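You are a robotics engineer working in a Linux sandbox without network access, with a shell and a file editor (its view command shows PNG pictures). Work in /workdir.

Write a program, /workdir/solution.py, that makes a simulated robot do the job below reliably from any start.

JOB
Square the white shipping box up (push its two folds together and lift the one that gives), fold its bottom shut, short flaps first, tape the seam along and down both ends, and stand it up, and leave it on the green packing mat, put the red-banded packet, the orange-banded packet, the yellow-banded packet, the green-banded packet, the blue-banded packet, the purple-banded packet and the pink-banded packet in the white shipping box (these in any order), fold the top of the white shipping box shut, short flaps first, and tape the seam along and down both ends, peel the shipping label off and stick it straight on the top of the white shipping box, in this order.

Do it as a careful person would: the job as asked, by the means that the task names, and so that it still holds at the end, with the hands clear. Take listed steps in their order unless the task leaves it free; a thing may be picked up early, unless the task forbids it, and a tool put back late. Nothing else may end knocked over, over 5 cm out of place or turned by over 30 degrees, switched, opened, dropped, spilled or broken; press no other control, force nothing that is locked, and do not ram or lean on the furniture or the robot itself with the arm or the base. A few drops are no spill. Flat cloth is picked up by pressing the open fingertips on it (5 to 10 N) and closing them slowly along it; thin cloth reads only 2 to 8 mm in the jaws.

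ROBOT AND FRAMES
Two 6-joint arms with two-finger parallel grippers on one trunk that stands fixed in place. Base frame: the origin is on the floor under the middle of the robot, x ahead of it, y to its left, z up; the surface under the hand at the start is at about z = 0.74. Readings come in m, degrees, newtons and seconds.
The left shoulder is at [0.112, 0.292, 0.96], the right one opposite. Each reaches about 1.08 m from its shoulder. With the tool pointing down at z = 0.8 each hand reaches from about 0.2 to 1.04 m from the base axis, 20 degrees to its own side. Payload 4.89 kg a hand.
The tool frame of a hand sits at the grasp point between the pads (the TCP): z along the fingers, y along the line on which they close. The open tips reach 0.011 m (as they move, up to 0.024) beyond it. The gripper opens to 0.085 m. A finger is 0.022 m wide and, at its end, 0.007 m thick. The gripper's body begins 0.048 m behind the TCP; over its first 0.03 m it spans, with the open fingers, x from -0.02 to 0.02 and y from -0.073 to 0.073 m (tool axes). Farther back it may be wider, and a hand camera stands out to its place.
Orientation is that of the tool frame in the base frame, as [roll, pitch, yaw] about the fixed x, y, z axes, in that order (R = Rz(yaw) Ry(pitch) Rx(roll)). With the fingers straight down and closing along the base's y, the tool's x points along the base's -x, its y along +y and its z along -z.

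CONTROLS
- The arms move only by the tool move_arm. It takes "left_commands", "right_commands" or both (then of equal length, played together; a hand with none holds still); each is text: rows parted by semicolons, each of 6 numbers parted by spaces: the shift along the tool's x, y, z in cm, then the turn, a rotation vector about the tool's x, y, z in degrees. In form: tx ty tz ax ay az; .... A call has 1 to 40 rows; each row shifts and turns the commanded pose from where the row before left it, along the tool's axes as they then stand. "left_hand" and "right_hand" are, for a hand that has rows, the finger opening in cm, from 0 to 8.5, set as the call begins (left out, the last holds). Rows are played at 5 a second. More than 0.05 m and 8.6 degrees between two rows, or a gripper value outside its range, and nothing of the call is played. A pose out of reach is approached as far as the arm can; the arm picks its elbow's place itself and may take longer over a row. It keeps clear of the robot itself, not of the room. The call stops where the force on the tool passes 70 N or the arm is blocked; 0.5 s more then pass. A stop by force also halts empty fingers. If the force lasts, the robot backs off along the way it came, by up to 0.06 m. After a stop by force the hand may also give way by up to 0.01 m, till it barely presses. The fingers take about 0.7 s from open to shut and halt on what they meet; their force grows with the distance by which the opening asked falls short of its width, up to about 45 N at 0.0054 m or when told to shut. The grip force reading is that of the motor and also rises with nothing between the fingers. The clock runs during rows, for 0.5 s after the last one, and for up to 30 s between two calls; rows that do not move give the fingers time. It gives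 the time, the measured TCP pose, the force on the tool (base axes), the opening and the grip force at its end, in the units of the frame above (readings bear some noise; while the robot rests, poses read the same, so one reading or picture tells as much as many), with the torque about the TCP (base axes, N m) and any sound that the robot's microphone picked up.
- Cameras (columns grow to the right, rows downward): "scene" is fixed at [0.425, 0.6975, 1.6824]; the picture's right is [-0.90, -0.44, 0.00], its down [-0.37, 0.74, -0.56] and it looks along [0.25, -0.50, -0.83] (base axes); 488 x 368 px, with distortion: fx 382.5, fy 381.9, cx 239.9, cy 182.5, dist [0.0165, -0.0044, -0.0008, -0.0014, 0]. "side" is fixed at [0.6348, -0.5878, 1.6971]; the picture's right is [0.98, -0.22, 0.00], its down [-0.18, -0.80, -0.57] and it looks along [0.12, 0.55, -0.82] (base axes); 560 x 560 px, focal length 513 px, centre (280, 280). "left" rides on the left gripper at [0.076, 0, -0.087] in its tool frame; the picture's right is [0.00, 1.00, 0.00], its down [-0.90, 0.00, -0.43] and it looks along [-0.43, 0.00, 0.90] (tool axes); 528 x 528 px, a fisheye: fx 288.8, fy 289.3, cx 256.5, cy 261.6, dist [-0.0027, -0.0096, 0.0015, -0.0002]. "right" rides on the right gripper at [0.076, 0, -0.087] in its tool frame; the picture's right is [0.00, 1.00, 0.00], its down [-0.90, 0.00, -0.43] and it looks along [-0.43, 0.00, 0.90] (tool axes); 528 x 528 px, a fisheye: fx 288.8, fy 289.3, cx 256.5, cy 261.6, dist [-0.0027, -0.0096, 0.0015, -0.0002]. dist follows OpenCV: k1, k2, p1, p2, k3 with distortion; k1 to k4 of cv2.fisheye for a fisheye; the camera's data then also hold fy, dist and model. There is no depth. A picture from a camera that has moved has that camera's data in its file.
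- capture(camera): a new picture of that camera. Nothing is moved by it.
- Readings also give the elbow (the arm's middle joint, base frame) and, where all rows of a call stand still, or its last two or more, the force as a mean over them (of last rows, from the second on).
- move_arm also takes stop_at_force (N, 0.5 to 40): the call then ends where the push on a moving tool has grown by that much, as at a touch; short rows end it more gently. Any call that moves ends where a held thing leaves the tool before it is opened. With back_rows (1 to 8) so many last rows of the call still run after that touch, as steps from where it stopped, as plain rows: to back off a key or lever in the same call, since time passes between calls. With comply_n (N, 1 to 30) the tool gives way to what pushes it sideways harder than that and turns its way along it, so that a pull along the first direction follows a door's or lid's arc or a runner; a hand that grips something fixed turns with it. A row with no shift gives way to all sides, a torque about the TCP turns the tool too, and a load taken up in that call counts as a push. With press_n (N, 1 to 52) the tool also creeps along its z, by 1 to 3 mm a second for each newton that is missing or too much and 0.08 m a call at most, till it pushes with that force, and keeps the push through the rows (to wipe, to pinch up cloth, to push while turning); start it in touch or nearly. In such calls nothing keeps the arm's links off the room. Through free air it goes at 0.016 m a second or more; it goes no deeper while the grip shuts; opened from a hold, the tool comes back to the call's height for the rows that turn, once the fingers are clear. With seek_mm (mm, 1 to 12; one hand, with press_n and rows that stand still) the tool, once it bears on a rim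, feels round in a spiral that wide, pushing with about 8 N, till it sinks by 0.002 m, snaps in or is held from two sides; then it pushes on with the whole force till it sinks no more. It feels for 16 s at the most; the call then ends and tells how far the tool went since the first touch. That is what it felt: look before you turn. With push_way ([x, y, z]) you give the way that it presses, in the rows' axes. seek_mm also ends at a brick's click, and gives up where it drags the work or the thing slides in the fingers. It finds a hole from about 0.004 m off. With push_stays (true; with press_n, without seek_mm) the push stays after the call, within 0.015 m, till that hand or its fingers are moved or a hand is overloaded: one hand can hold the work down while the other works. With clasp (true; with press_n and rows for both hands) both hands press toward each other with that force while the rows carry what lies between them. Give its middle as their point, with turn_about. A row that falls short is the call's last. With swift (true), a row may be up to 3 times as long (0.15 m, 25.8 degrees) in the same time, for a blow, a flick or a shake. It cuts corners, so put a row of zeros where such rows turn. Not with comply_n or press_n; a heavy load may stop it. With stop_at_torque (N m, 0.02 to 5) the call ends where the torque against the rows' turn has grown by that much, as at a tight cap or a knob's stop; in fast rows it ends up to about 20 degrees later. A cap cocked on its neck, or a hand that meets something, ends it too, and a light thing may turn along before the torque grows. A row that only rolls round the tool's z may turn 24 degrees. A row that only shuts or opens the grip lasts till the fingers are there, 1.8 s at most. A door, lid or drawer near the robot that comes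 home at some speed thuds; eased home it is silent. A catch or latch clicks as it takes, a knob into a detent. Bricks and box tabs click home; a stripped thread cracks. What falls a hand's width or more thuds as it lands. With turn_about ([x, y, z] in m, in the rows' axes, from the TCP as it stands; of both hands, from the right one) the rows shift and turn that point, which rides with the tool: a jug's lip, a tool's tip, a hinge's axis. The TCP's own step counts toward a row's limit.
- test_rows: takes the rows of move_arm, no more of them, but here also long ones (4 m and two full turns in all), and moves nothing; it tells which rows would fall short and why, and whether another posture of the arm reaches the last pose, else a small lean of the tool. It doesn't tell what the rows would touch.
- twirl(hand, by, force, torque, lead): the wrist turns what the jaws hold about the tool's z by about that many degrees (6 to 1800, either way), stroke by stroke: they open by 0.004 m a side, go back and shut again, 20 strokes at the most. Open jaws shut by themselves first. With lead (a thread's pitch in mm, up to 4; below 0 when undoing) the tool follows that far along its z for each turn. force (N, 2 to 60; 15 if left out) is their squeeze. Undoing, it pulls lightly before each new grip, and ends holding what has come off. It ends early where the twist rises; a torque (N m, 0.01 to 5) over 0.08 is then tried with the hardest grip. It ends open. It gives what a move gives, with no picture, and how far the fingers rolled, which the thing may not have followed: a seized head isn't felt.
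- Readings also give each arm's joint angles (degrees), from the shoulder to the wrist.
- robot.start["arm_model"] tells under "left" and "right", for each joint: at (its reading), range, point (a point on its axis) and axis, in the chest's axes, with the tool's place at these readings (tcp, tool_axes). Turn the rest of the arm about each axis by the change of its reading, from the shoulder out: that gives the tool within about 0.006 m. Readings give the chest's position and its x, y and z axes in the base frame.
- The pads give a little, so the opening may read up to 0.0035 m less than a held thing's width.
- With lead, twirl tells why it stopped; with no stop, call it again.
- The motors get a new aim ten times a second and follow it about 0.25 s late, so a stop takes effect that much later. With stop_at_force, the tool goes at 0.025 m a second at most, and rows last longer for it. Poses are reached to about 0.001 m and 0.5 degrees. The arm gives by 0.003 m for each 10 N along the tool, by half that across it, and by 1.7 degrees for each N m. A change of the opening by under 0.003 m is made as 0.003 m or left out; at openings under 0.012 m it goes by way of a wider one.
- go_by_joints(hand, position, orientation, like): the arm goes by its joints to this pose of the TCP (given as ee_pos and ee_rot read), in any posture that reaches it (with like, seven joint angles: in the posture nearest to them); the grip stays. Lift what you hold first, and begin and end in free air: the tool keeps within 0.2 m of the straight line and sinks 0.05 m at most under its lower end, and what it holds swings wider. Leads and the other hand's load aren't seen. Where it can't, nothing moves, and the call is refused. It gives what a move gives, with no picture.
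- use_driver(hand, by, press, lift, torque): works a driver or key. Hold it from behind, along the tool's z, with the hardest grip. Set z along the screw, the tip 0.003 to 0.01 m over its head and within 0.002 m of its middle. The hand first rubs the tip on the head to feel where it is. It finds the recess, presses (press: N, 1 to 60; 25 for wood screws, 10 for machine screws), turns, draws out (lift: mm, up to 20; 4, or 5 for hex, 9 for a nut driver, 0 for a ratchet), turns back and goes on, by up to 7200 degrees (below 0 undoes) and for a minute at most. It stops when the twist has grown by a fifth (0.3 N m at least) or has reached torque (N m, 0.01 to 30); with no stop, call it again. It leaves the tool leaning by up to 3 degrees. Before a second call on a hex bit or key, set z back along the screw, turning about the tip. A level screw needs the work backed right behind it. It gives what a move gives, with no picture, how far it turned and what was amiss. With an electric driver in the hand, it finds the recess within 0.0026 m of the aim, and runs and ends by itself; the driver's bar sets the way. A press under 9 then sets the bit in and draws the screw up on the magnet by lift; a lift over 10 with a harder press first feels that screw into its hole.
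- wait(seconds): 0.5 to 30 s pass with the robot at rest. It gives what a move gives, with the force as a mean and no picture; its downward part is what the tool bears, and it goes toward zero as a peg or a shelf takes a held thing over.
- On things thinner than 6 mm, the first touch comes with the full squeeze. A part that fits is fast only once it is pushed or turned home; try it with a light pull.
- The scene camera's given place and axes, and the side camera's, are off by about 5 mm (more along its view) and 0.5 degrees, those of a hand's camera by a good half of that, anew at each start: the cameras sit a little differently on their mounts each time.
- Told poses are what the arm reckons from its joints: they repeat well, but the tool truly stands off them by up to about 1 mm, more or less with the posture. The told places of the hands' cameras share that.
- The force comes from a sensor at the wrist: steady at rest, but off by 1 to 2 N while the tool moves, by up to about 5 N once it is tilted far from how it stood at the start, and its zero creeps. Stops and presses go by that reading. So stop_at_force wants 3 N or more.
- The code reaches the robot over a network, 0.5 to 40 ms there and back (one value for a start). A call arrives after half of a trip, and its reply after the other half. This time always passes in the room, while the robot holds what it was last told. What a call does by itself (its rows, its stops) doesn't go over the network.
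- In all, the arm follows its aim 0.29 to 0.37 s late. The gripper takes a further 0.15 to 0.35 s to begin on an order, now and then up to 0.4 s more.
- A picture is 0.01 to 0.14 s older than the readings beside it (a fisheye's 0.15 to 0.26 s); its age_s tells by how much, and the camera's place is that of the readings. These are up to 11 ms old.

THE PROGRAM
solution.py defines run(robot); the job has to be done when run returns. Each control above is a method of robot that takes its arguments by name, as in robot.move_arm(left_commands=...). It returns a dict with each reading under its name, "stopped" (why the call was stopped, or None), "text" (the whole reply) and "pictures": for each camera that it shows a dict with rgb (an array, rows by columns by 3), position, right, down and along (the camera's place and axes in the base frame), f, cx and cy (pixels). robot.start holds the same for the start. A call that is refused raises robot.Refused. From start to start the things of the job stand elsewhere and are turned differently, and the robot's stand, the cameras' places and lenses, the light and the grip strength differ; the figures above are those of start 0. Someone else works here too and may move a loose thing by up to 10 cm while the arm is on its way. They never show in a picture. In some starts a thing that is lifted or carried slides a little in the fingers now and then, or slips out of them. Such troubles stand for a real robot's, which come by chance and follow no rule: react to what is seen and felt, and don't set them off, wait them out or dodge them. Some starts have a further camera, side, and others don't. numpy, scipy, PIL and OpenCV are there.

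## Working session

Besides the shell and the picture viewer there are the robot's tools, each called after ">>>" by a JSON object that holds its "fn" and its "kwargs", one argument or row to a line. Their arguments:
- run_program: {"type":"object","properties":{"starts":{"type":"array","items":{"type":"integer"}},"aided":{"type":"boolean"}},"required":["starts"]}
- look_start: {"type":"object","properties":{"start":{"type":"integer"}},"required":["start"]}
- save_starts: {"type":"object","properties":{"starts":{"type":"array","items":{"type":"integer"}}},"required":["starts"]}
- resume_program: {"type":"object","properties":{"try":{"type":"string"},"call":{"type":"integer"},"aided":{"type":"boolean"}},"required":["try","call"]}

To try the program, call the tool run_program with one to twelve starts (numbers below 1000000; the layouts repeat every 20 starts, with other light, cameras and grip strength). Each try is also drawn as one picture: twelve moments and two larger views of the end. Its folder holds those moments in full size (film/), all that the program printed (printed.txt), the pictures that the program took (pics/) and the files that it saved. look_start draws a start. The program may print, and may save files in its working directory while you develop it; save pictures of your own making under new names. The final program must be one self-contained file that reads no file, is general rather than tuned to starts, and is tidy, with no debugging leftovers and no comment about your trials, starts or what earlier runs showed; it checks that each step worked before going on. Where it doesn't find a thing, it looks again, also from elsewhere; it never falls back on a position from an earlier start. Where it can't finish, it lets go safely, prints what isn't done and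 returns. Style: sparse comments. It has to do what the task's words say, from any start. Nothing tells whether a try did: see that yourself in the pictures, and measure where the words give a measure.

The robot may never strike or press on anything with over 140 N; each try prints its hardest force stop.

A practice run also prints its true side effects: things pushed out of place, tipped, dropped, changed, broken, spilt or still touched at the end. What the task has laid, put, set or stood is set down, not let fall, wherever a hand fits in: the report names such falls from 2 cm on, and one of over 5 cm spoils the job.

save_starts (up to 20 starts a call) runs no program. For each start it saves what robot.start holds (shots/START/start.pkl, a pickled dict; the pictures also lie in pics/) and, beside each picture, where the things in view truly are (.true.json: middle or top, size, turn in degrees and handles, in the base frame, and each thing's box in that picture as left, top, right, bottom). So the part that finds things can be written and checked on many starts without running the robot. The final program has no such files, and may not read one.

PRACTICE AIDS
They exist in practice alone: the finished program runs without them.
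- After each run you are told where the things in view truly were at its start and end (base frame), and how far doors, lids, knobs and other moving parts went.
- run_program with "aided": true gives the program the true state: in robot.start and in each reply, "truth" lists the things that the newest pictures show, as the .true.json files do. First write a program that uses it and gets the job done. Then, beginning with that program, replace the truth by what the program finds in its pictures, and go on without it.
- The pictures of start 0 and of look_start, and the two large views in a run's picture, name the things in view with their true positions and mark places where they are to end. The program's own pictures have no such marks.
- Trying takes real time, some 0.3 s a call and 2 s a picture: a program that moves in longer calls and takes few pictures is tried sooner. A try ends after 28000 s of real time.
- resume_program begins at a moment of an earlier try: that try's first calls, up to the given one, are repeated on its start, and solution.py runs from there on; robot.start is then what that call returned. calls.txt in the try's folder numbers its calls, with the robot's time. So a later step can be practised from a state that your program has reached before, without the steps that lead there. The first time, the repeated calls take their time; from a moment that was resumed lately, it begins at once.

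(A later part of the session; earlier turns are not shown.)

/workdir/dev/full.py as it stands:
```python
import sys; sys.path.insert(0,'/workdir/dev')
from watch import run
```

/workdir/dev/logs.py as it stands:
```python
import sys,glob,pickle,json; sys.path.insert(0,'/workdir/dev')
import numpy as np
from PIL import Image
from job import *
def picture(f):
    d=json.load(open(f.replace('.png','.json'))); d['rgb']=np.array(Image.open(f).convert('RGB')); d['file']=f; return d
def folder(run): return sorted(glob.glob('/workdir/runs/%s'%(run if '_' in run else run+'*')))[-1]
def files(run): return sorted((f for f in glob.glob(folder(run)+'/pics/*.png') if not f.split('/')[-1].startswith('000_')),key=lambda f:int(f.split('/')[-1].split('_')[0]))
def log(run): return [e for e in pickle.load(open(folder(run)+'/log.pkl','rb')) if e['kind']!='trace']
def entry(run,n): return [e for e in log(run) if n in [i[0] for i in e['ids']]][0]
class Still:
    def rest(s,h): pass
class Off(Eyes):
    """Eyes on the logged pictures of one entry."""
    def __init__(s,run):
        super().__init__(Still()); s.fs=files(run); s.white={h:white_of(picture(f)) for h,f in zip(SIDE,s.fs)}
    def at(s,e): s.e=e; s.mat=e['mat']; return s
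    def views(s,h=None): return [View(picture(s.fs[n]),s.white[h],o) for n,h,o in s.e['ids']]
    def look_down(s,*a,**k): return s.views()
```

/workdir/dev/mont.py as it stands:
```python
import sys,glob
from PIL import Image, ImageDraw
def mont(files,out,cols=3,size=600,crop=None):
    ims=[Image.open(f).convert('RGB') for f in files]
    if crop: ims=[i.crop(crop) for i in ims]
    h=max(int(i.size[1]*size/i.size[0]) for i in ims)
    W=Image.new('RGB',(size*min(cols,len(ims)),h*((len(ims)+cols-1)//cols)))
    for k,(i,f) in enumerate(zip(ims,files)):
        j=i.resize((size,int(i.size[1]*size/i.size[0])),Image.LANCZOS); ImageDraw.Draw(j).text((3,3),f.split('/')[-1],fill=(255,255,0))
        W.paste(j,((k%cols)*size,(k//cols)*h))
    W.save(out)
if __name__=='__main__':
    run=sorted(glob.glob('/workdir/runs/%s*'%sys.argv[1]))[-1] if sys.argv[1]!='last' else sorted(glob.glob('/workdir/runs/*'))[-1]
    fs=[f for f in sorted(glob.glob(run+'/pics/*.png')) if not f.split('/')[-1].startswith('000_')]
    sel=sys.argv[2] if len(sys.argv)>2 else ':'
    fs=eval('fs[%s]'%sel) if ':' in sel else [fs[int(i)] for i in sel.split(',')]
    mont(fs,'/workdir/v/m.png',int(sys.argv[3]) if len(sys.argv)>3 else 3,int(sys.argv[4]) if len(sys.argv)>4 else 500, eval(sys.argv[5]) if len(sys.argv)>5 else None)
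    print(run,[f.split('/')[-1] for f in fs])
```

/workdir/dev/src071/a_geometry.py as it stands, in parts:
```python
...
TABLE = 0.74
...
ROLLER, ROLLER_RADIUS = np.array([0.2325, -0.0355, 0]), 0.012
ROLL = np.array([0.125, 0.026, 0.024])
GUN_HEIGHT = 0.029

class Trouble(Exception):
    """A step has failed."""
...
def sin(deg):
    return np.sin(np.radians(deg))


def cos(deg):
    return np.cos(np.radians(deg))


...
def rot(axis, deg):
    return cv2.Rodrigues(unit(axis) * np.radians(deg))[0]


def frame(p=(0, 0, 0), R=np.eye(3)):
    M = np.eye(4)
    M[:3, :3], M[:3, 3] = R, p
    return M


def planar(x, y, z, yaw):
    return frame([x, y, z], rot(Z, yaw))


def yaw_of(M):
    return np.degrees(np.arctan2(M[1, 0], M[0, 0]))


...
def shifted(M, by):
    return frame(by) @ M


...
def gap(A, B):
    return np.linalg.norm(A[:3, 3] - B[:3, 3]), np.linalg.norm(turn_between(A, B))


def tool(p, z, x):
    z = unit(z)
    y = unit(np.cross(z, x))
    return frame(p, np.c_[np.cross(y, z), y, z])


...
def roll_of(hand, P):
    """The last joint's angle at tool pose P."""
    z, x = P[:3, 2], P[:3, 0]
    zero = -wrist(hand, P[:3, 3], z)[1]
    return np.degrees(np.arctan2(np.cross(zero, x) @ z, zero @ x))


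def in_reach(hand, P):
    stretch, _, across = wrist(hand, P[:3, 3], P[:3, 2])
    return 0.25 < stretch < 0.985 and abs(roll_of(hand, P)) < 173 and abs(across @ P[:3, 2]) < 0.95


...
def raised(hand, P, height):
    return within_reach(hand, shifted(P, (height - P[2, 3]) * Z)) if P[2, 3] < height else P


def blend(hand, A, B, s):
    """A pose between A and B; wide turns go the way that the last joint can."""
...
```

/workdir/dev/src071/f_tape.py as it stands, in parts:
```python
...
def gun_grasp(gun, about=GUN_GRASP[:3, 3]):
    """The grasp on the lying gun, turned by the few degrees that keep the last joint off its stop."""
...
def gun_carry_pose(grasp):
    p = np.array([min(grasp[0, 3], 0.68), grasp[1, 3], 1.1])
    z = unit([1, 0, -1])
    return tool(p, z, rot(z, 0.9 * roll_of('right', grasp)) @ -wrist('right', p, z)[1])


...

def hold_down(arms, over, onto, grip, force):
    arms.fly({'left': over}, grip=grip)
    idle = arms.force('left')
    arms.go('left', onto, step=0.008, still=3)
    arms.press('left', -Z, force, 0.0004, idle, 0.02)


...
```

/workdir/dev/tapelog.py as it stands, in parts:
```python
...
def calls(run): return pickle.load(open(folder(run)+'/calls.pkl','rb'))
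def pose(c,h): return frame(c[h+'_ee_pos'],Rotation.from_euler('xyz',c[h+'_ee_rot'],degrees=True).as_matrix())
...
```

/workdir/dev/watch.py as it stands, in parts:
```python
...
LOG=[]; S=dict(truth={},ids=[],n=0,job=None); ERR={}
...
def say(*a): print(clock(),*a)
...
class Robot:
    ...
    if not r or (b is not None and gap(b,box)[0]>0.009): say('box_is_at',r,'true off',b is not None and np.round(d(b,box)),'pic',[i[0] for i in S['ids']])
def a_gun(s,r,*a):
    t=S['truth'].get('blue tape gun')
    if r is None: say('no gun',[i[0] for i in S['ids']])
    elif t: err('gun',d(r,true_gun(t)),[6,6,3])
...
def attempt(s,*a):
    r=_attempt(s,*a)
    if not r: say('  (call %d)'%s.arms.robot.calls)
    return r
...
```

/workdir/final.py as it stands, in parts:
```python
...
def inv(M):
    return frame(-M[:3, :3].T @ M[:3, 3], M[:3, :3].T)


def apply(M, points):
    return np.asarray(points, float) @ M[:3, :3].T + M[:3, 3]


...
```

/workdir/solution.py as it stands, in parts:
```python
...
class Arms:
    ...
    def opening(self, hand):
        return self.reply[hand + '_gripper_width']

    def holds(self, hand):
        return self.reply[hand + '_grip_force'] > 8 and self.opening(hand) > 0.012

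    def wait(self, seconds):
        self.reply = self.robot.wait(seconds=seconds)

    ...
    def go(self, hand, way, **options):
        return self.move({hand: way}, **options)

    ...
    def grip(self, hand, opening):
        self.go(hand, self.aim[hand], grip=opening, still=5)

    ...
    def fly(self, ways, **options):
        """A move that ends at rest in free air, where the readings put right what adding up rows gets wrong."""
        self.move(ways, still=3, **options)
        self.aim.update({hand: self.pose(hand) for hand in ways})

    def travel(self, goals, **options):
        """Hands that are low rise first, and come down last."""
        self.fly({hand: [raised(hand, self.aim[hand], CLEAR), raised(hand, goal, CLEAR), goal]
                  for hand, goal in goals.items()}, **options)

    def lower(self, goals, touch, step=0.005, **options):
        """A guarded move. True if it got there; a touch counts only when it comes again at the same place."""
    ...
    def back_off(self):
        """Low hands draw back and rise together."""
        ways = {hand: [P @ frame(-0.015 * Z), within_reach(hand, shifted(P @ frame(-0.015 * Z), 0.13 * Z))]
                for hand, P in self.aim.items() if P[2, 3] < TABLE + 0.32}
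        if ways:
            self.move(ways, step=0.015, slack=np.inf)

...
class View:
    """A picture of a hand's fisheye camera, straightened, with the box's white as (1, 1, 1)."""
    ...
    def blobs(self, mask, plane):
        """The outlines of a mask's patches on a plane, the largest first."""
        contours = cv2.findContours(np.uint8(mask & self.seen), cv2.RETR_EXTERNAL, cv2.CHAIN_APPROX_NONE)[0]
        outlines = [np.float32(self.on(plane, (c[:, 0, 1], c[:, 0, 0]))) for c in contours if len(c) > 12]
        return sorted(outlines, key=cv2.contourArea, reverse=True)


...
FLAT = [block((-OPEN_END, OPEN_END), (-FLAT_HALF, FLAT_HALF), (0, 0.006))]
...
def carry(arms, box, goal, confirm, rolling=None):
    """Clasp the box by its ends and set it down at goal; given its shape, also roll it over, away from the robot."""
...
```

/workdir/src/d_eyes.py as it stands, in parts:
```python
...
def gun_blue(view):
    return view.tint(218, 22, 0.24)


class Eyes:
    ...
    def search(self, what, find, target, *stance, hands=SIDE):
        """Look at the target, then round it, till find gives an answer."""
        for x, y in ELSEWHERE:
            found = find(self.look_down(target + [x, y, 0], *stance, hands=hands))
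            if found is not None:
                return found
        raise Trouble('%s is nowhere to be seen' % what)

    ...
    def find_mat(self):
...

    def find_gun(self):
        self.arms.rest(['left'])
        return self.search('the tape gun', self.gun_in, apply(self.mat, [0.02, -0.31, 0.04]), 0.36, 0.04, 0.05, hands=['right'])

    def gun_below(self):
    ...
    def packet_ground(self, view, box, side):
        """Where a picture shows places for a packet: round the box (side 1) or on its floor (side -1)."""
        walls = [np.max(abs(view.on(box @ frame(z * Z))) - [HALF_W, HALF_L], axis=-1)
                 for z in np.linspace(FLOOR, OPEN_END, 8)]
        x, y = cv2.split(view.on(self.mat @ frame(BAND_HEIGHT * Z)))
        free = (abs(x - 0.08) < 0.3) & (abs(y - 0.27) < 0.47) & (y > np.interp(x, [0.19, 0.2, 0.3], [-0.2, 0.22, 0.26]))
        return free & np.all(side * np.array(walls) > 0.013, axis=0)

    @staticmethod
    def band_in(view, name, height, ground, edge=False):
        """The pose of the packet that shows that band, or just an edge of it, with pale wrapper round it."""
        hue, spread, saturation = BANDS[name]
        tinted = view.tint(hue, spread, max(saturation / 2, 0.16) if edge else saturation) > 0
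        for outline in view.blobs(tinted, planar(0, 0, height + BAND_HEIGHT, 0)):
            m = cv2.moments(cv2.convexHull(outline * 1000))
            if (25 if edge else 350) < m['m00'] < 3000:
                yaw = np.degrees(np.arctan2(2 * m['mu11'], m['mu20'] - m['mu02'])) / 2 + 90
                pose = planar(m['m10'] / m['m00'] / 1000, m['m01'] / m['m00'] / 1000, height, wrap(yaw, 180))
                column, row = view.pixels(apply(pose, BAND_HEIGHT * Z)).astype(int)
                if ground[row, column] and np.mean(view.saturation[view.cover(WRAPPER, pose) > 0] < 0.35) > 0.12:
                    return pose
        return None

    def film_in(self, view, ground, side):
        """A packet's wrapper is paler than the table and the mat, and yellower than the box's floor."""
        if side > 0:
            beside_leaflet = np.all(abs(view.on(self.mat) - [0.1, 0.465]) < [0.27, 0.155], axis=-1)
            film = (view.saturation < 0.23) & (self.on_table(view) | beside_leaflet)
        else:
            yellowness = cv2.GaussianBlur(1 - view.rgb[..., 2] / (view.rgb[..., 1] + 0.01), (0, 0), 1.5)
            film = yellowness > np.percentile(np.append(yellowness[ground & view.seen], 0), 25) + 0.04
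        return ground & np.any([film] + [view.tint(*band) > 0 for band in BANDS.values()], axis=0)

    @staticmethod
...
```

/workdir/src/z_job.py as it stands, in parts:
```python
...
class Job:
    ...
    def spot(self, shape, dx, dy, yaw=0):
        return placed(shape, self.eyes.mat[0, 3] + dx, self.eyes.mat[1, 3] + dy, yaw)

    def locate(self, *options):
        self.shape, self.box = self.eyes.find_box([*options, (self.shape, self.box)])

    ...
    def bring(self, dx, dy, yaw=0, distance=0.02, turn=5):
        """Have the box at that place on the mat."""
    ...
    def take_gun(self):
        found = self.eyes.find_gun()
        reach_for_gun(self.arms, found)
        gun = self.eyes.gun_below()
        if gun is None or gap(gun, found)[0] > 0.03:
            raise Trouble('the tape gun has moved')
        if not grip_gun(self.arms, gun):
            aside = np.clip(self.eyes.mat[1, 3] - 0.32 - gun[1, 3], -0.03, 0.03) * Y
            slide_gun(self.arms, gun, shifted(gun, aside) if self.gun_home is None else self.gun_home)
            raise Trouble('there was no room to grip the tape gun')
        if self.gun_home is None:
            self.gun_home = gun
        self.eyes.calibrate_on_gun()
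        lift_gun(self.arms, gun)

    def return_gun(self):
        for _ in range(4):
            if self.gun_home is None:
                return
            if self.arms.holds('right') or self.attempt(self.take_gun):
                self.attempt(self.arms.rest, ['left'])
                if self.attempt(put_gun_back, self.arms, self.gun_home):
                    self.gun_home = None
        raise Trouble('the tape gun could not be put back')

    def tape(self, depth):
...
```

```bash
cd /workdir && cat > /tmp/c.py <<'E'
import sys; sys.path.insert(0,'/workdir/dev')
from tapelog import *
for run,lo,hi in (('075_start506',531,539),('075_start508',400,412),('075_start508',452,459)):
    print(run)
    for c in calls(run):
        if lo<=c['n']<=hi:
            P=pose(c,'right'); g=c['truth'].get('blue tape gun')
            w=[x for x in c['where'] if x not in('go','move','shift','fly','att','g','run','<lambda>')]
            print(c['n'],'%.0f'%c['clock'],'/'.join(w[-2:]),P[:3,3].round(3),'z',P[:3,2].round(2),'F',np.round(c['right_wrist_force'],1),'M',np.round(c['right_torque'],2),'w%.1f f%.0f'%(c['right_gripper_width']*1000,c['right_grip_force']),c['stopped'],g and (apply(inv(P),g['centre'])*1000).round())
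E
python3 /tmp/c.py; sed -n '537,538p' runs/075_start506/calls.txt | cut -c1-600; sed -n '458p' runs/075_start508/calls.txt | cut -c1-400; tail -2 runs/075_start508/printed.txt | cut -c200-400
```

```text
075_start506
531 1327 take_gun/reach_for_gun [ 0.867 -0.378  0.889] z [ 0.5   0.01 -0.86] F [-0.6 -1.1  0.1] M [ 0.15 -0.09  0.06] w84.9 f0 None [-23. -19. 126.]
533 1329 take_gun/grip_gun [ 0.862 -0.377  0.844] z [ 0.5   0.01 -0.87] F [-0.1 -1.3  0.4] M [0.16 0.02 0.1 ] w45.9 f0 None [  5. -19.  90.]
534 1332 grip_gun/lower [ 0.862 -0.377  0.77 ] z [ 0.5   0.01 -0.87] F [-0.9 -0.9  0.5] M [ 0.11 -0.08  0.06] w45.9 f0 None [ 42. -20.  25.]
535 1334 take_gun/grip_gun [ 0.875 -0.377  0.769] z [ 0.5   0.01 -0.87] F [-1.6 -1.4 -0.5] M [ 0.18 -0.12  0.1 ] w45.9 f0 None [ 33. -20.  19.]
536 1337 grip_gun/grip [ 0.875 -0.377  0.77 ] z [ 0.5   0.01 -0.87] F [ 1.3 -0.3  2.7] M [0.   0.13 0.04] w22.0 f44 None [ 33. -18.  20.]
538 1340 lift/lift_gun [ 0.764 -0.376  1.009] z [ 0.62 -0.   -0.78] F [-0.6 -1.3 -0.7] M [ 0.12 -0.13  0.08] w0.0 f32 stopped in row 12 (right hand): the held thing left the tool; the commanded pose is now the measured one [-116.    5.  188.]
539 1342 tape/back_off [ 0.754 -0.377  1.15 ] z [ 0.62 -0.01 -0.78] F [-0.9 -1.2 -0.6] M [ 0.14 -0.16  0.07] w0.0 f33 None [-195.   -9.  305.]
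075_start508
400 1044 take_gun/reach_for_gun [ 0.679 -0.426  0.889] z [ 0.5   0.02 -0.87] F [ 0.5  1.  -1.3] M [-0.22 -0.07  0.03] w85.1 f0 None [-27. -12. 123.]
402 1045 take_gun/grip_gun [ 0.665 -0.433  0.844] z [ 0.5   0.01 -0.86] F [ 0.6  1.2 -1.7] M [-0.25 -0.12  0.02] w46.2 f0 None [  8. -19.  92.]
403 1049 grip_gun/lower [ 0.664 -0.432  0.769] z [ 0.5   0.01 -0.86] F [ 0.9  0.6 -1.3] M [-0.19 -0.05  0.05] w46.2 f0 None [ 46. -19.  27.]
404 1051 take_gun/grip_gun [ 0.679 -0.432  0.769] z [ 0.5   0.01 -0.86] F [-0.1  0.5 -2.3] M [-0.19 -0.23  0.06] w46.2 f0 None [ 34. -19.  20.]
405 1053 grip_gun/grip [ 0.678 -0.432  0.77 ] z [ 0.5   0.01 -0.86] F [1.1 2.2 1.3] M [-0.37 -0.08  0.01] w21.8 f37 None [ 34. -17.  21.]
407 1057 lift/lift_gun [ 0.673 -0.432  1.1  ] z [ 0.71  0.   -0.7 ] F [ 0.5  0.6 -6.6] M [-0.34 -0.04  0.02] w21.8 f36 None [ 24. -17.  38.]
408 1063 tape/tape_seam [ 0.827 -0.255  1.022] z [ 0.47  0.76 -0.45] F [ 3.   2.3 -4.9] M [-0.42  0.12  0.32] w21.8 f37 None [ 23. -17.  38.]
409 1067 tape_seam/travel [ 0.827 -0.255  1.022] z [ 0.47  0.76 -0.45] F [ 2.7  1.9 -5.8] M [-0.29  0.05  0.32] w21.8 f37 None [ 23. -17.  39.]
411 1069 tape_seam/hold_down [ 0.827 -0.255  1.022] z [ 0.47  0.76 -0.45] F [ 3.4  2.  -5.9] M [-0.28  0.07  0.37] w21.8 f37 None [ 23. -17.  39.]
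412 1072 tape_seam/hold_down [ 0.826 -0.255  1.022] z [ 0.47  0.76 -0.45] F [ 3.5  2.  -5.9] M [-0.27  0.08  0.41] w21.8 f37 None [ 23. -17.  39.]
075_start508
452 1153 roll/press [0.409 0.151 0.897] z [ 0.95  0.01 -0.3 ] F [-3.7  5.4 -7.3] M [ 0.31  0.07 -0.01] w21.8 f36 None [ 24. -17.  39.]
453 1154 roll/press [0.409 0.151 0.898] z [ 0.95  0.02 -0.3 ] F [-3.7  6.3 -7.1] M [0.36 0.1  0.02] w21.8 f37 None [ 24. -17.  39.]
454 1158 tape_seam/steer [0.435 0.127 0.945] z [ 0.86  0.11 -0.51] F [ 0.6  2.  -6.8] M [-0.15 -0.2  -0.12] w21.8 f37 None [ 24. -18.  39.]
455 1163 tape/tape_seam [ 0.73  -0.198  1.12 ] z [ 0.5   0.47 -0.73] F [ 1.5  1.7 -5.7] M [-0.18  0.06  0.1 ] w21.8 f37 None [ 25. -18.  40.]
456 1166 tape/tape_seam [ 0.731 -0.198  1.12 ] z [ 0.49  0.47 -0.73] F [ 2.3  1.9 -5.4] M [-0.25  0.17  0.16] w21.8 f37 None [ 24. -18.  41.]
457 1169 rest/travel [ 0.731 -0.198  1.12 ] z [ 0.49  0.47 -0.73] F [ 2.3  1.4 -5.8] M [-0.17  0.12  0.19] w21.8 f37 None [ 24. -18.  41.]
458 1176 return_gun/put_gun_back [ 0.676 -0.435  1.   ] z [ 0.62 -0.01 -0.79] F [ 0.4  0.8 -1.9] M [-0.2  -0.2   0.03] w0.0 f26 stopped in row 32 (right hand): the held thing left the tool; the commanded pose is now the measured one [-62.  31. 249.]
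459 1178 return_gun/back_off [ 0.666 -0.435  1.142] z [ 0.62 -0.01 -0.79] F [ 1.   1.  -2.1] M [-0.24 -0.17 -0.01] w0.0 f26 None [-141.   13.  371.]
537 1336.7 s capture
538 1339.9 s move_arm
458 1175.6 s move_arm
 ftf=50] tape@395[sag0; sag17]
```

```bash
cd /workdir && ls runs/075_start508/pics | tail -32 | tr '\n' ' '; cat dev/pic.py dev/logs.py dev/job.py; python3 dev/pic.py 075_start506 145,146 2 528; cp v/m.png v/m1.png; python3 - <<'E'
import sys; sys.path.insert(0,'/workdir/dev')
from tapelog import *
for r in ('075_start506','075_start508'):
    C=[c for c in calls(r) if 'blue tape gun' in c['truth']]
    print(C[0]['truth']['blue tape gun']); print(C[-1]['truth']['blue tape gun'])
E
```

```text
497_right.json 497_right.png 515_right.json 515_right.png 517_right.json 517_right.png 519_right.json 519_right.png 521_right.json 521_right.png 523_right.json 523_right.png 526_right.json 526_right.png 528_right.json 528_right.png 530_right.json 530_right.png 532_right.json 532_right.png 534_right.json 534_right.png 537_right.json 537_right.png 540_right.json 540_right.png 542_right.json 542_right.png 544_right.json 544_right.png 546_right.json 546_right.png import sys; sys.path.insert(0,'/workdir/dev')
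from logs import *
from mont import mont
fs=files(sys.argv[1]); ns=[int(n) for n in sys.argv[2].split(',')]
mont([fs[n] for n in ns],'/workdir/v/m.png',min(len(ns),int(sys.argv[3]) if len(sys.argv)>3 else 3),int(sys.argv[4]) if len(sys.argv)>4 else 480)
import sys,glob,pickle,json; sys.path.insert(0,'/workdir/dev')
import numpy as np
from PIL import Image
from job import *
def picture(f):
    d=json.load(open(f.replace('.png','.json'))); d['rgb']=np.array(Image.open(f).convert('RGB')); d['file']=f; return d
def folder(run): return sorted(glob.glob('/workdir/runs/%s'%(run if '_' in run else run+'*')))[-1]
def files(run): return sorted((f for f in glob.glob(folder(run)+'/pics/*.png') if not f.split('/')[-1].startswith('000_')),key=lambda f:int(f.split('/')[-1].split('_')[0]))
def log(run): return [e for e in pickle.load(open(folder(run)+'/log.pkl','rb')) if e['kind']!='trace']
def entry(run,n): return [e for e in log(run) if n in [i[0] for i in e['ids']]][0]
class Still:
    def rest(s,h): pass
class Off(Eyes):
    """Eyes on the logged pictures of one entry."""
    def __init__(s,run):
        super().__init__(Still()); s.fs=files(run); s.white={h:white_of(picture(f)) for h,f in zip(SIDE,s.fs)}
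    def at(s,e): s.e=e; s.mat=e['mat']; return s
    def views(s,h=None): return [View(picture(s.fs[n]),s.white[h],o) for n,h,o in s.e['ids']]
    def look_down(s,*a,**k): return s.views()
import glob
import numpy as np
np.set_printoptions(precision=4,suppress=True,linewidth=200)
def trace(*a): print(*[np.round(v,4) if isinstance(v,(np.ndarray,float)) else v for v in a])
for _f in sorted(glob.glob('/workdir/src/*.py')): exec(compile(open(_f).read(),_f,'exec'))
def things(arms): return {t['name'].replace('white shipping ',''):t for t in arms.reply.get('truth',[])}
def tell(arms,tag=''):
    th=things(arms)
    o=' '.join('%s=%.0f'%(''.join(w[0] for w in n.split()[1:]).upper()+('k' if 'back' in n else ''),t['now']) for n,t in sorted(th.items()) if 'now' in t and abs(t['now'])>0.6)
    for k in('box','box inside'):
        if k in th: o+=' %s %s %s'%(k,th[k].get('centre',th[k].get('top')),th[k]['yaw'])
    print('%s t=%.0f'%(tag,arms.reply['clock']),o)
def snap(arms,c='side'):
    r=arms.robot.capture(camera=c); arms.reply=dict(arms.reply,truth=r.get('truth',[])); return r

def true_mat(arms): return things(arms)['green packing mat']['top'][:2]
def true_flat(arms):
    t=things(arms)['box']; M=planar(*t['centre'][:2],TABLE,t['yaw']+90); return M@frame([0,-0.085,0])
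def true_box(arms,z):
    t=things(arms)['box inside']; return planar(*t['top'][:2],z,wrap(t['yaw']+90,180))
def true_gun(t): return planar(*t['centre'][:2],TABLE+GUN_HEIGHT,t['yaw'])@frame([-0.091,-0.0185,0])
{'name': 'blue tape gun', 'centre': [0.913, -0.35, 0.769], 'size': [0.307, 0.125, 0.058], 'yaw': -5.0, 'tilt': 0, 'foot_top_z': [0.74, 0.798], 'handles': [[0.818, -0.359, 0.769]]}
{'name': 'blue tape gun', 'centre': [0.791, -0.402, 0.791], 'size': [0.307, 0.125, 0.058], 'yaw': -20.0, 'tilt': 47, 'foot_top_z': [0.685, 0.897], 'handles': [[0.699, -0.382, 0.776]]}
{'name': 'blue tape gun', 'centre': [0.72, -0.412, 0.769], 'size': [0.307, 0.125, 0.058], 'yaw': 4.0, 'tilt': 0, 'foot_top_z': [0.74, 0.798], 'handles': [[0.628, -0.435, 0.769]]}
{'name': 'blue tape gun', 'centre': [0.787, -0.48, 0.767], 'size': [0.307, 0.125, 0.058], 'yaw': -35.0, 'tilt': 176, 'foot_top_z': [0.727, 0.808], 'handles': [[0.721, -0.412, 0.761]]}
```

```bash
cd /workdir && python3 - <<'E'
import sys; sys.path.insert(0,'/workdir/dev')
from logs import *
from mont import mont
a=files('075_start506'); b=files('075_start508')
print(len(a),len(b))
mont([a[145],a[146],b[-15],b[101],b[102],b[103]],'/workdir/v/m.png',3,480)
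E
```

```text
156 124
```

View /workdir/v/m.png

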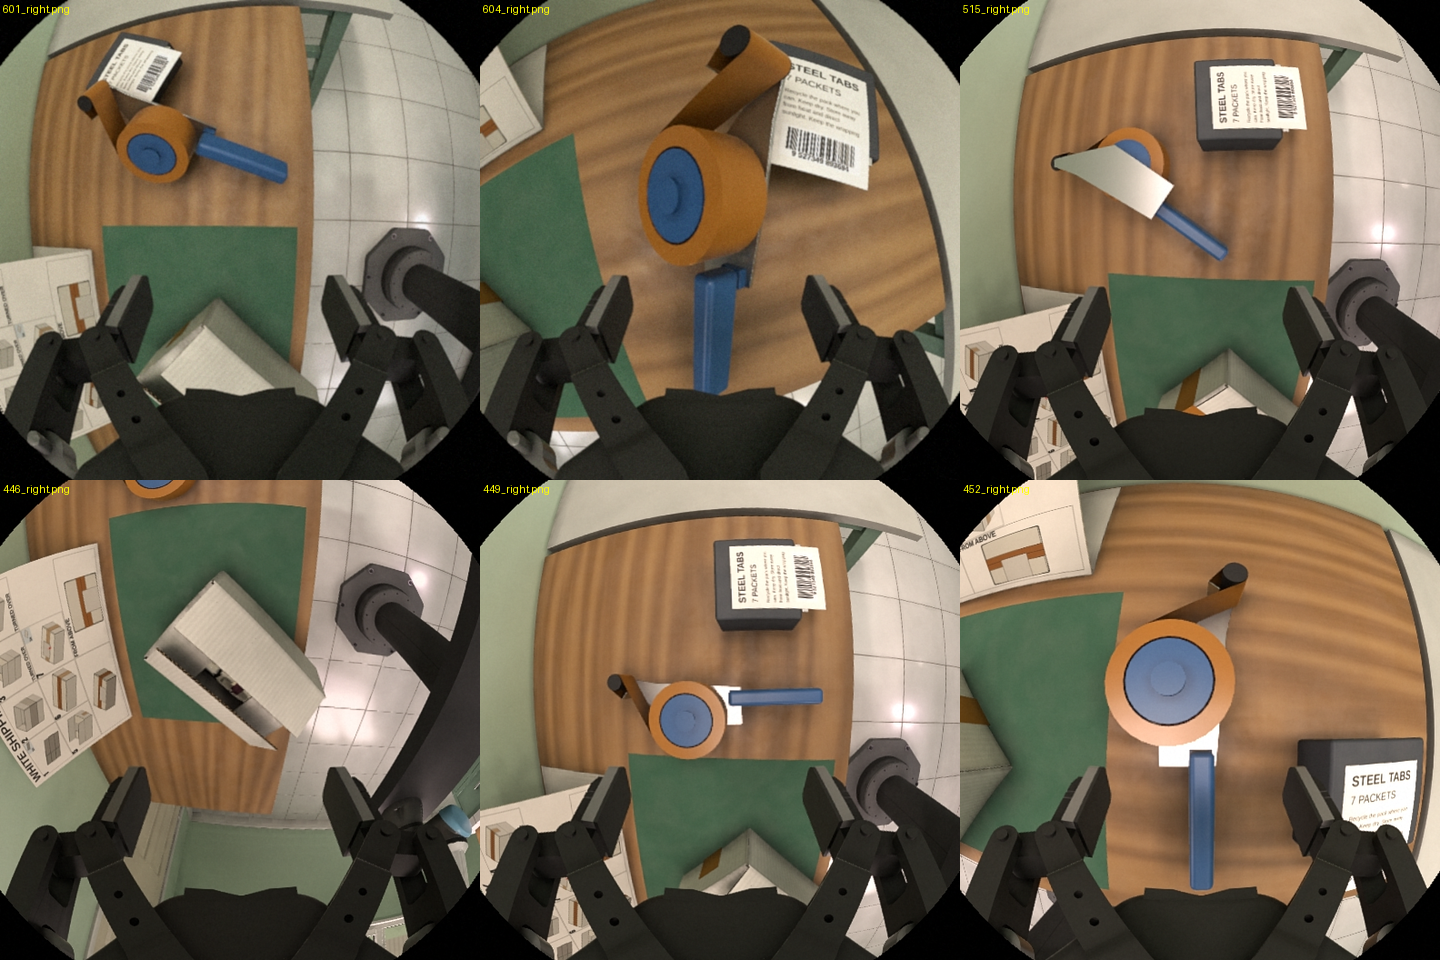

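```bash
cd /workdir && cp -r src dev/src075
python3 - <<'E'
import re
def sub(f,a,b):
    s=open(f).read(); assert s.count(a)==1,(f,a,s.count(a)); open(f,'w').write(s.replace(a,b))
sub('src/a_geometry.py','''ROLL = np.array([0.125, 0.026, 0.024])
''','''ROLL, TAIL = np.array([0.125, 0.026, 0.024]), np.array([-0.037, 0, 0])
''')
sub('src/d_eyes.py','''    def find_gun(self):
        self.arms.rest(['left'])
        return self.search('the tape gun', self.gun_in, apply(self.mat, [0.02, -0.31, 0.04]), 0.36, 0.04, 0.05, hands=['right'])
''','''    @staticmethod
    def tail_in(views):
        """The end of the gun's handle, whichever way up it lies, with y toward the side of the hub."""
        view, = views
        plane = planar(0, 0, TABLE + GUN_HEIGHT, 0)
        patches = [cv2.minAreaRect(outline) for outline in view.blobs(gun_blue(view) > 0, plane)[:4]]
        for (centre, size, yaw), (hub, hub_size, _) in product(patches, patches):
            handle = plane @ planar(*centre, 0, yaw + 90 * (size[1] > size[0]))
            ahead, aside, _ = apply(inv(handle), [*hub, 0])
            if 0.08 < max(size) < 0.17 and 0.015 < min(size) < 0.05 and 0.08 < abs(ahead) < 0.2 and abs(aside) < 0.1 \\
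                    and max(hub_size) > 0.03:
                return handle @ planar(np.sign(ahead) * (0.024 - max(size) / 2), 0, 0, 0 if aside > 0 else 180)
        return None

    def find_gun(self, find):
        self.arms.rest(['left'])
        return self.search('the tape gun', find, apply(self.mat, [0.02, -0.31, 0.04]), 0.36, 0.04, 0.05, hands=['right'])
''')
sub('src/f_tape.py','''def hold_down(arms''','''def hang_gun(arms, tail):
    """Lifted by the end of its handle, the gun swings down between the pads."""
    grasps = [tail @ tool([0, 0, 0], [sin(lean), 0, -cos(lean)], -rot(Z, turn)[0])
              for turn, lean in product((0, 8, -8, 16, -16), (0, 25, -25))]
    grasp = next((P for P in grasps if in_reach('right', P) and in_reach('right', shifted(P, 0.12 * Z))), None)
    if grasp is None:
        raise Trouble('the tape gun is out of reach')
    arms.travel({'right': shifted(grasp, 0.12 * Z)}, grip=0.06)
    arms.lower({'right': grasp}, 10)
    arms.grip('right', 0)
    if not 0.016 < arms.opening('right') < 0.04:
        arms.grip('right', 0.06)
        raise Trouble('the fingers missed the handle of the tape gun')
    arms.fly({'right': [raised('right', grasp, TABLE + up) for up in (0.15, 0.3, 0.5)]}, step=0.015, carrying=True)


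def unhang_gun(arms, gun):
    """Head first onto the table, then the handle is drawn back and down. On its edge, the gun is tipped over."""
    def held(ahead, up, tipped=0):
        return gun @ frame(TAIL + [ahead, 0, up], rot(X, tipped)) @ tool([0, 0, 0], [sin(25), 0, -cos(25)], -X)

    arms.fly({'right': [raised('right', held(0.17, 0.28), TABLE + 0.5), held(0.17, 0.28)]}, step=0.02, turn=5, carrying=True)
    arc = [held(0.17 - 0.3 * sin(angle), 0.01 + 0.255 * cos(angle)) for angle in range(0, 91, 10)]
    arms.go('right', arc + [held(0, 0.01), held(0, 0)], step=0.01, carrying=True)
    on_edge = arms.opening('right') > 0.026
    if on_edge:
        arms.go('right', held(0, 0.015, 40), turn=4)
    arms.grip('right', 0.06)
    arms.go('right', arms.aim['right'] @ frame(-0.1 * Z), step=0.02)


def hold_down(arms''')
sub('src/z_job.py','found = self.eyes.find_gun()','found = self.eyes.find_gun(self.eyes.gun_in)')
sub('src/z_job.py','''    def return_gun(self):
        for _ in range(4):
            if self.gun_home is None:
                return
            if self.arms.holds('right') or self.attempt(self.take_gun):
                self.attempt(self.arms.rest, ['left'])
                if self.attempt(put_gun_back, self.arms, self.gun_home):
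                    self.gun_home = None
        raise Trouble('the tape gun could not be put back')
''','''    def recover_gun(self):
        if not self.arms.holds('right'):
            hang_gun(self.arms, self.eyes.find_gun(self.eyes.tail_in))
        unhang_gun(self.arms, self.gun_home)
        if np.any(np.greater(gap(self.eyes.find_gun(self.eyes.gun_in), self.gun_home), (0.025, 12))):
            raise Trouble('the tape gun does not lie in its place')

    def return_gun(self):
        dropped = False
        for _ in range(5):
            if self.gun_home is None:
                return
            dropped = dropped or not self.arms.holds('right')
            self.attempt(self.arms.rest, ['left'])
            if self.attempt(self.recover_gun) if dropped else self.attempt(put_gun_back, self.arms, self.gun_home):
                self.gun_home = None
        raise Trouble('the tape gun could not be put back')
''')
E
cat > dev/gundrop.py <<'E'
"""Practice of the gun's recovery: my own driver opens the fingers during a carry."""
import watch,job
from watch import *
def tg(J):
    t=J.arms.reply.get('truth') and [t for t in J.arms.reply['truth'] if t['name']=='blue tape gun']
    t=t[0] if t else S['truth'].get('blue tape gun')
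    return t and '%s yaw%d tilt%d hz%.3f'%(t['centre'],t['yaw'],t['tilt'],t['handles'][0][2])
_h,_u=job.hang_gun,job.unhang_gun
def h(arms,tail):
    t=S['truth'].get('blue tape gun')
    say(' lies',tg(S['job']),'handle in tail frame',t and (apply(inv(tail),t['handles'][0])*1000).round(),'pic',S['n']-1)
    _h(arms,tail); say('  hangs w%.0f'%(1000*arms.opening('right')),tg(S['job']))
def u(arms,gun):
    _u(arms,gun); say('  laid',tg(S['job']))
job.hang_gun,job.unhang_gun=h,u
def run(robot):
    S['all']=[]; S['line']=[]; R=Robot(robot); J=Job(R); A=J.arms
    try:
        J.eyes.find_mat(); rng=np.random.default_rng(int(J.eyes.mat[0,3]*1e6))
        J.box=J.spot(FLAT,0,0); J.locate(); J.bring(-0.06,-0.005,0,0.03,8)
        for k in range(4):
            if not J.attempt(J.take_gun): J.return_gun(); continue
            if k==0: say('home',S['truth']['blue tape gun']['centre'],S['truth']['blue tape gun']['yaw'],'grip',S['grip'])
            g=gun_grasp(J.gun_home)
            P=blend('right',shifted(g,.12*Z),gun_carry_pose(g),rng.uniform(.3,.7)); P[0,3]=max(P[0,3],J.eyes.mat[0,3]-0.07)
            for _ in range(50):
                Q=frame(P[:3,3]+[0,rng.uniform(-.04,.04),0],rot(Z,rng.uniform(-40,50))@rot(X,rng.uniform(-75,75))@rot(Y,rng.uniform(0,35))@P[:3,:3])
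                if in_reach('right',Q) and abs(roll_of('right',Q)-roll_of('right',P))<100: break
            A.fly({'right':[P,Q]}); A.grip('right',0.085); A.wait(1); A.back_off()
            J.return_gun()
    except Trouble as t: print('gave up',t)
    finally: pickle.dump(LOG,open('log.pkl','wb')); pickle.dump(CALLS,open('calls.pkl','wb'))
    J.attempt(J.retire)
E
sed -i "s/def a_gun(s,r,\*a):/def a_gun(s,r,*a):\n    if a and a[0].__name__=='tail_in': return/" dev/watch.py
sed 's/from watch import run/from gundrop import run/' dev/full.py > solution.py
python3 - <<'E'
import sys; sys.path.insert(0,'/workdir/dev')
from logs import *
for run,ns in (('075_start506',[145,146,148,141,142]),('075_start508',list(range(109,114))+[102])):
    O=Off(run)
    for n in ns:
        v=View(picture(O.fs[n]),O.white['right'],0.085); T=Eyes.tail_in([v])
        print(run,n,T is not None and (T[:3,3],round(yaw_of(T))))
E
```

```text
075_start506 145 (array([ 0.6619, -0.3778,  0.769 ]), -21)
075_start506 146 (array([ 0.6812, -0.385 ,  0.769 ]), -18)
075_start506 148 (array([ 0.6617, -0.3778,  0.769 ]), -21)
075_start506 141 (array([ 0.7796, -0.3799,  0.769 ]), 2)
075_start506 142 (array([ 0.7948, -0.3786,  0.769 ]), 1)
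075_start508 109 (array([ 0.6904, -0.3857,  0.769 ]), 145)
075_start508 110 (array([ 0.6887, -0.3851,  0.769 ]), 145)
075_start508 111 False
075_start508 112 False
075_start508 113 (array([ 0.6908, -0.3847,  0.769 ]), 144)
075_start508 102 (array([ 0.5856, -0.4301,  0.769 ]), 3)
```

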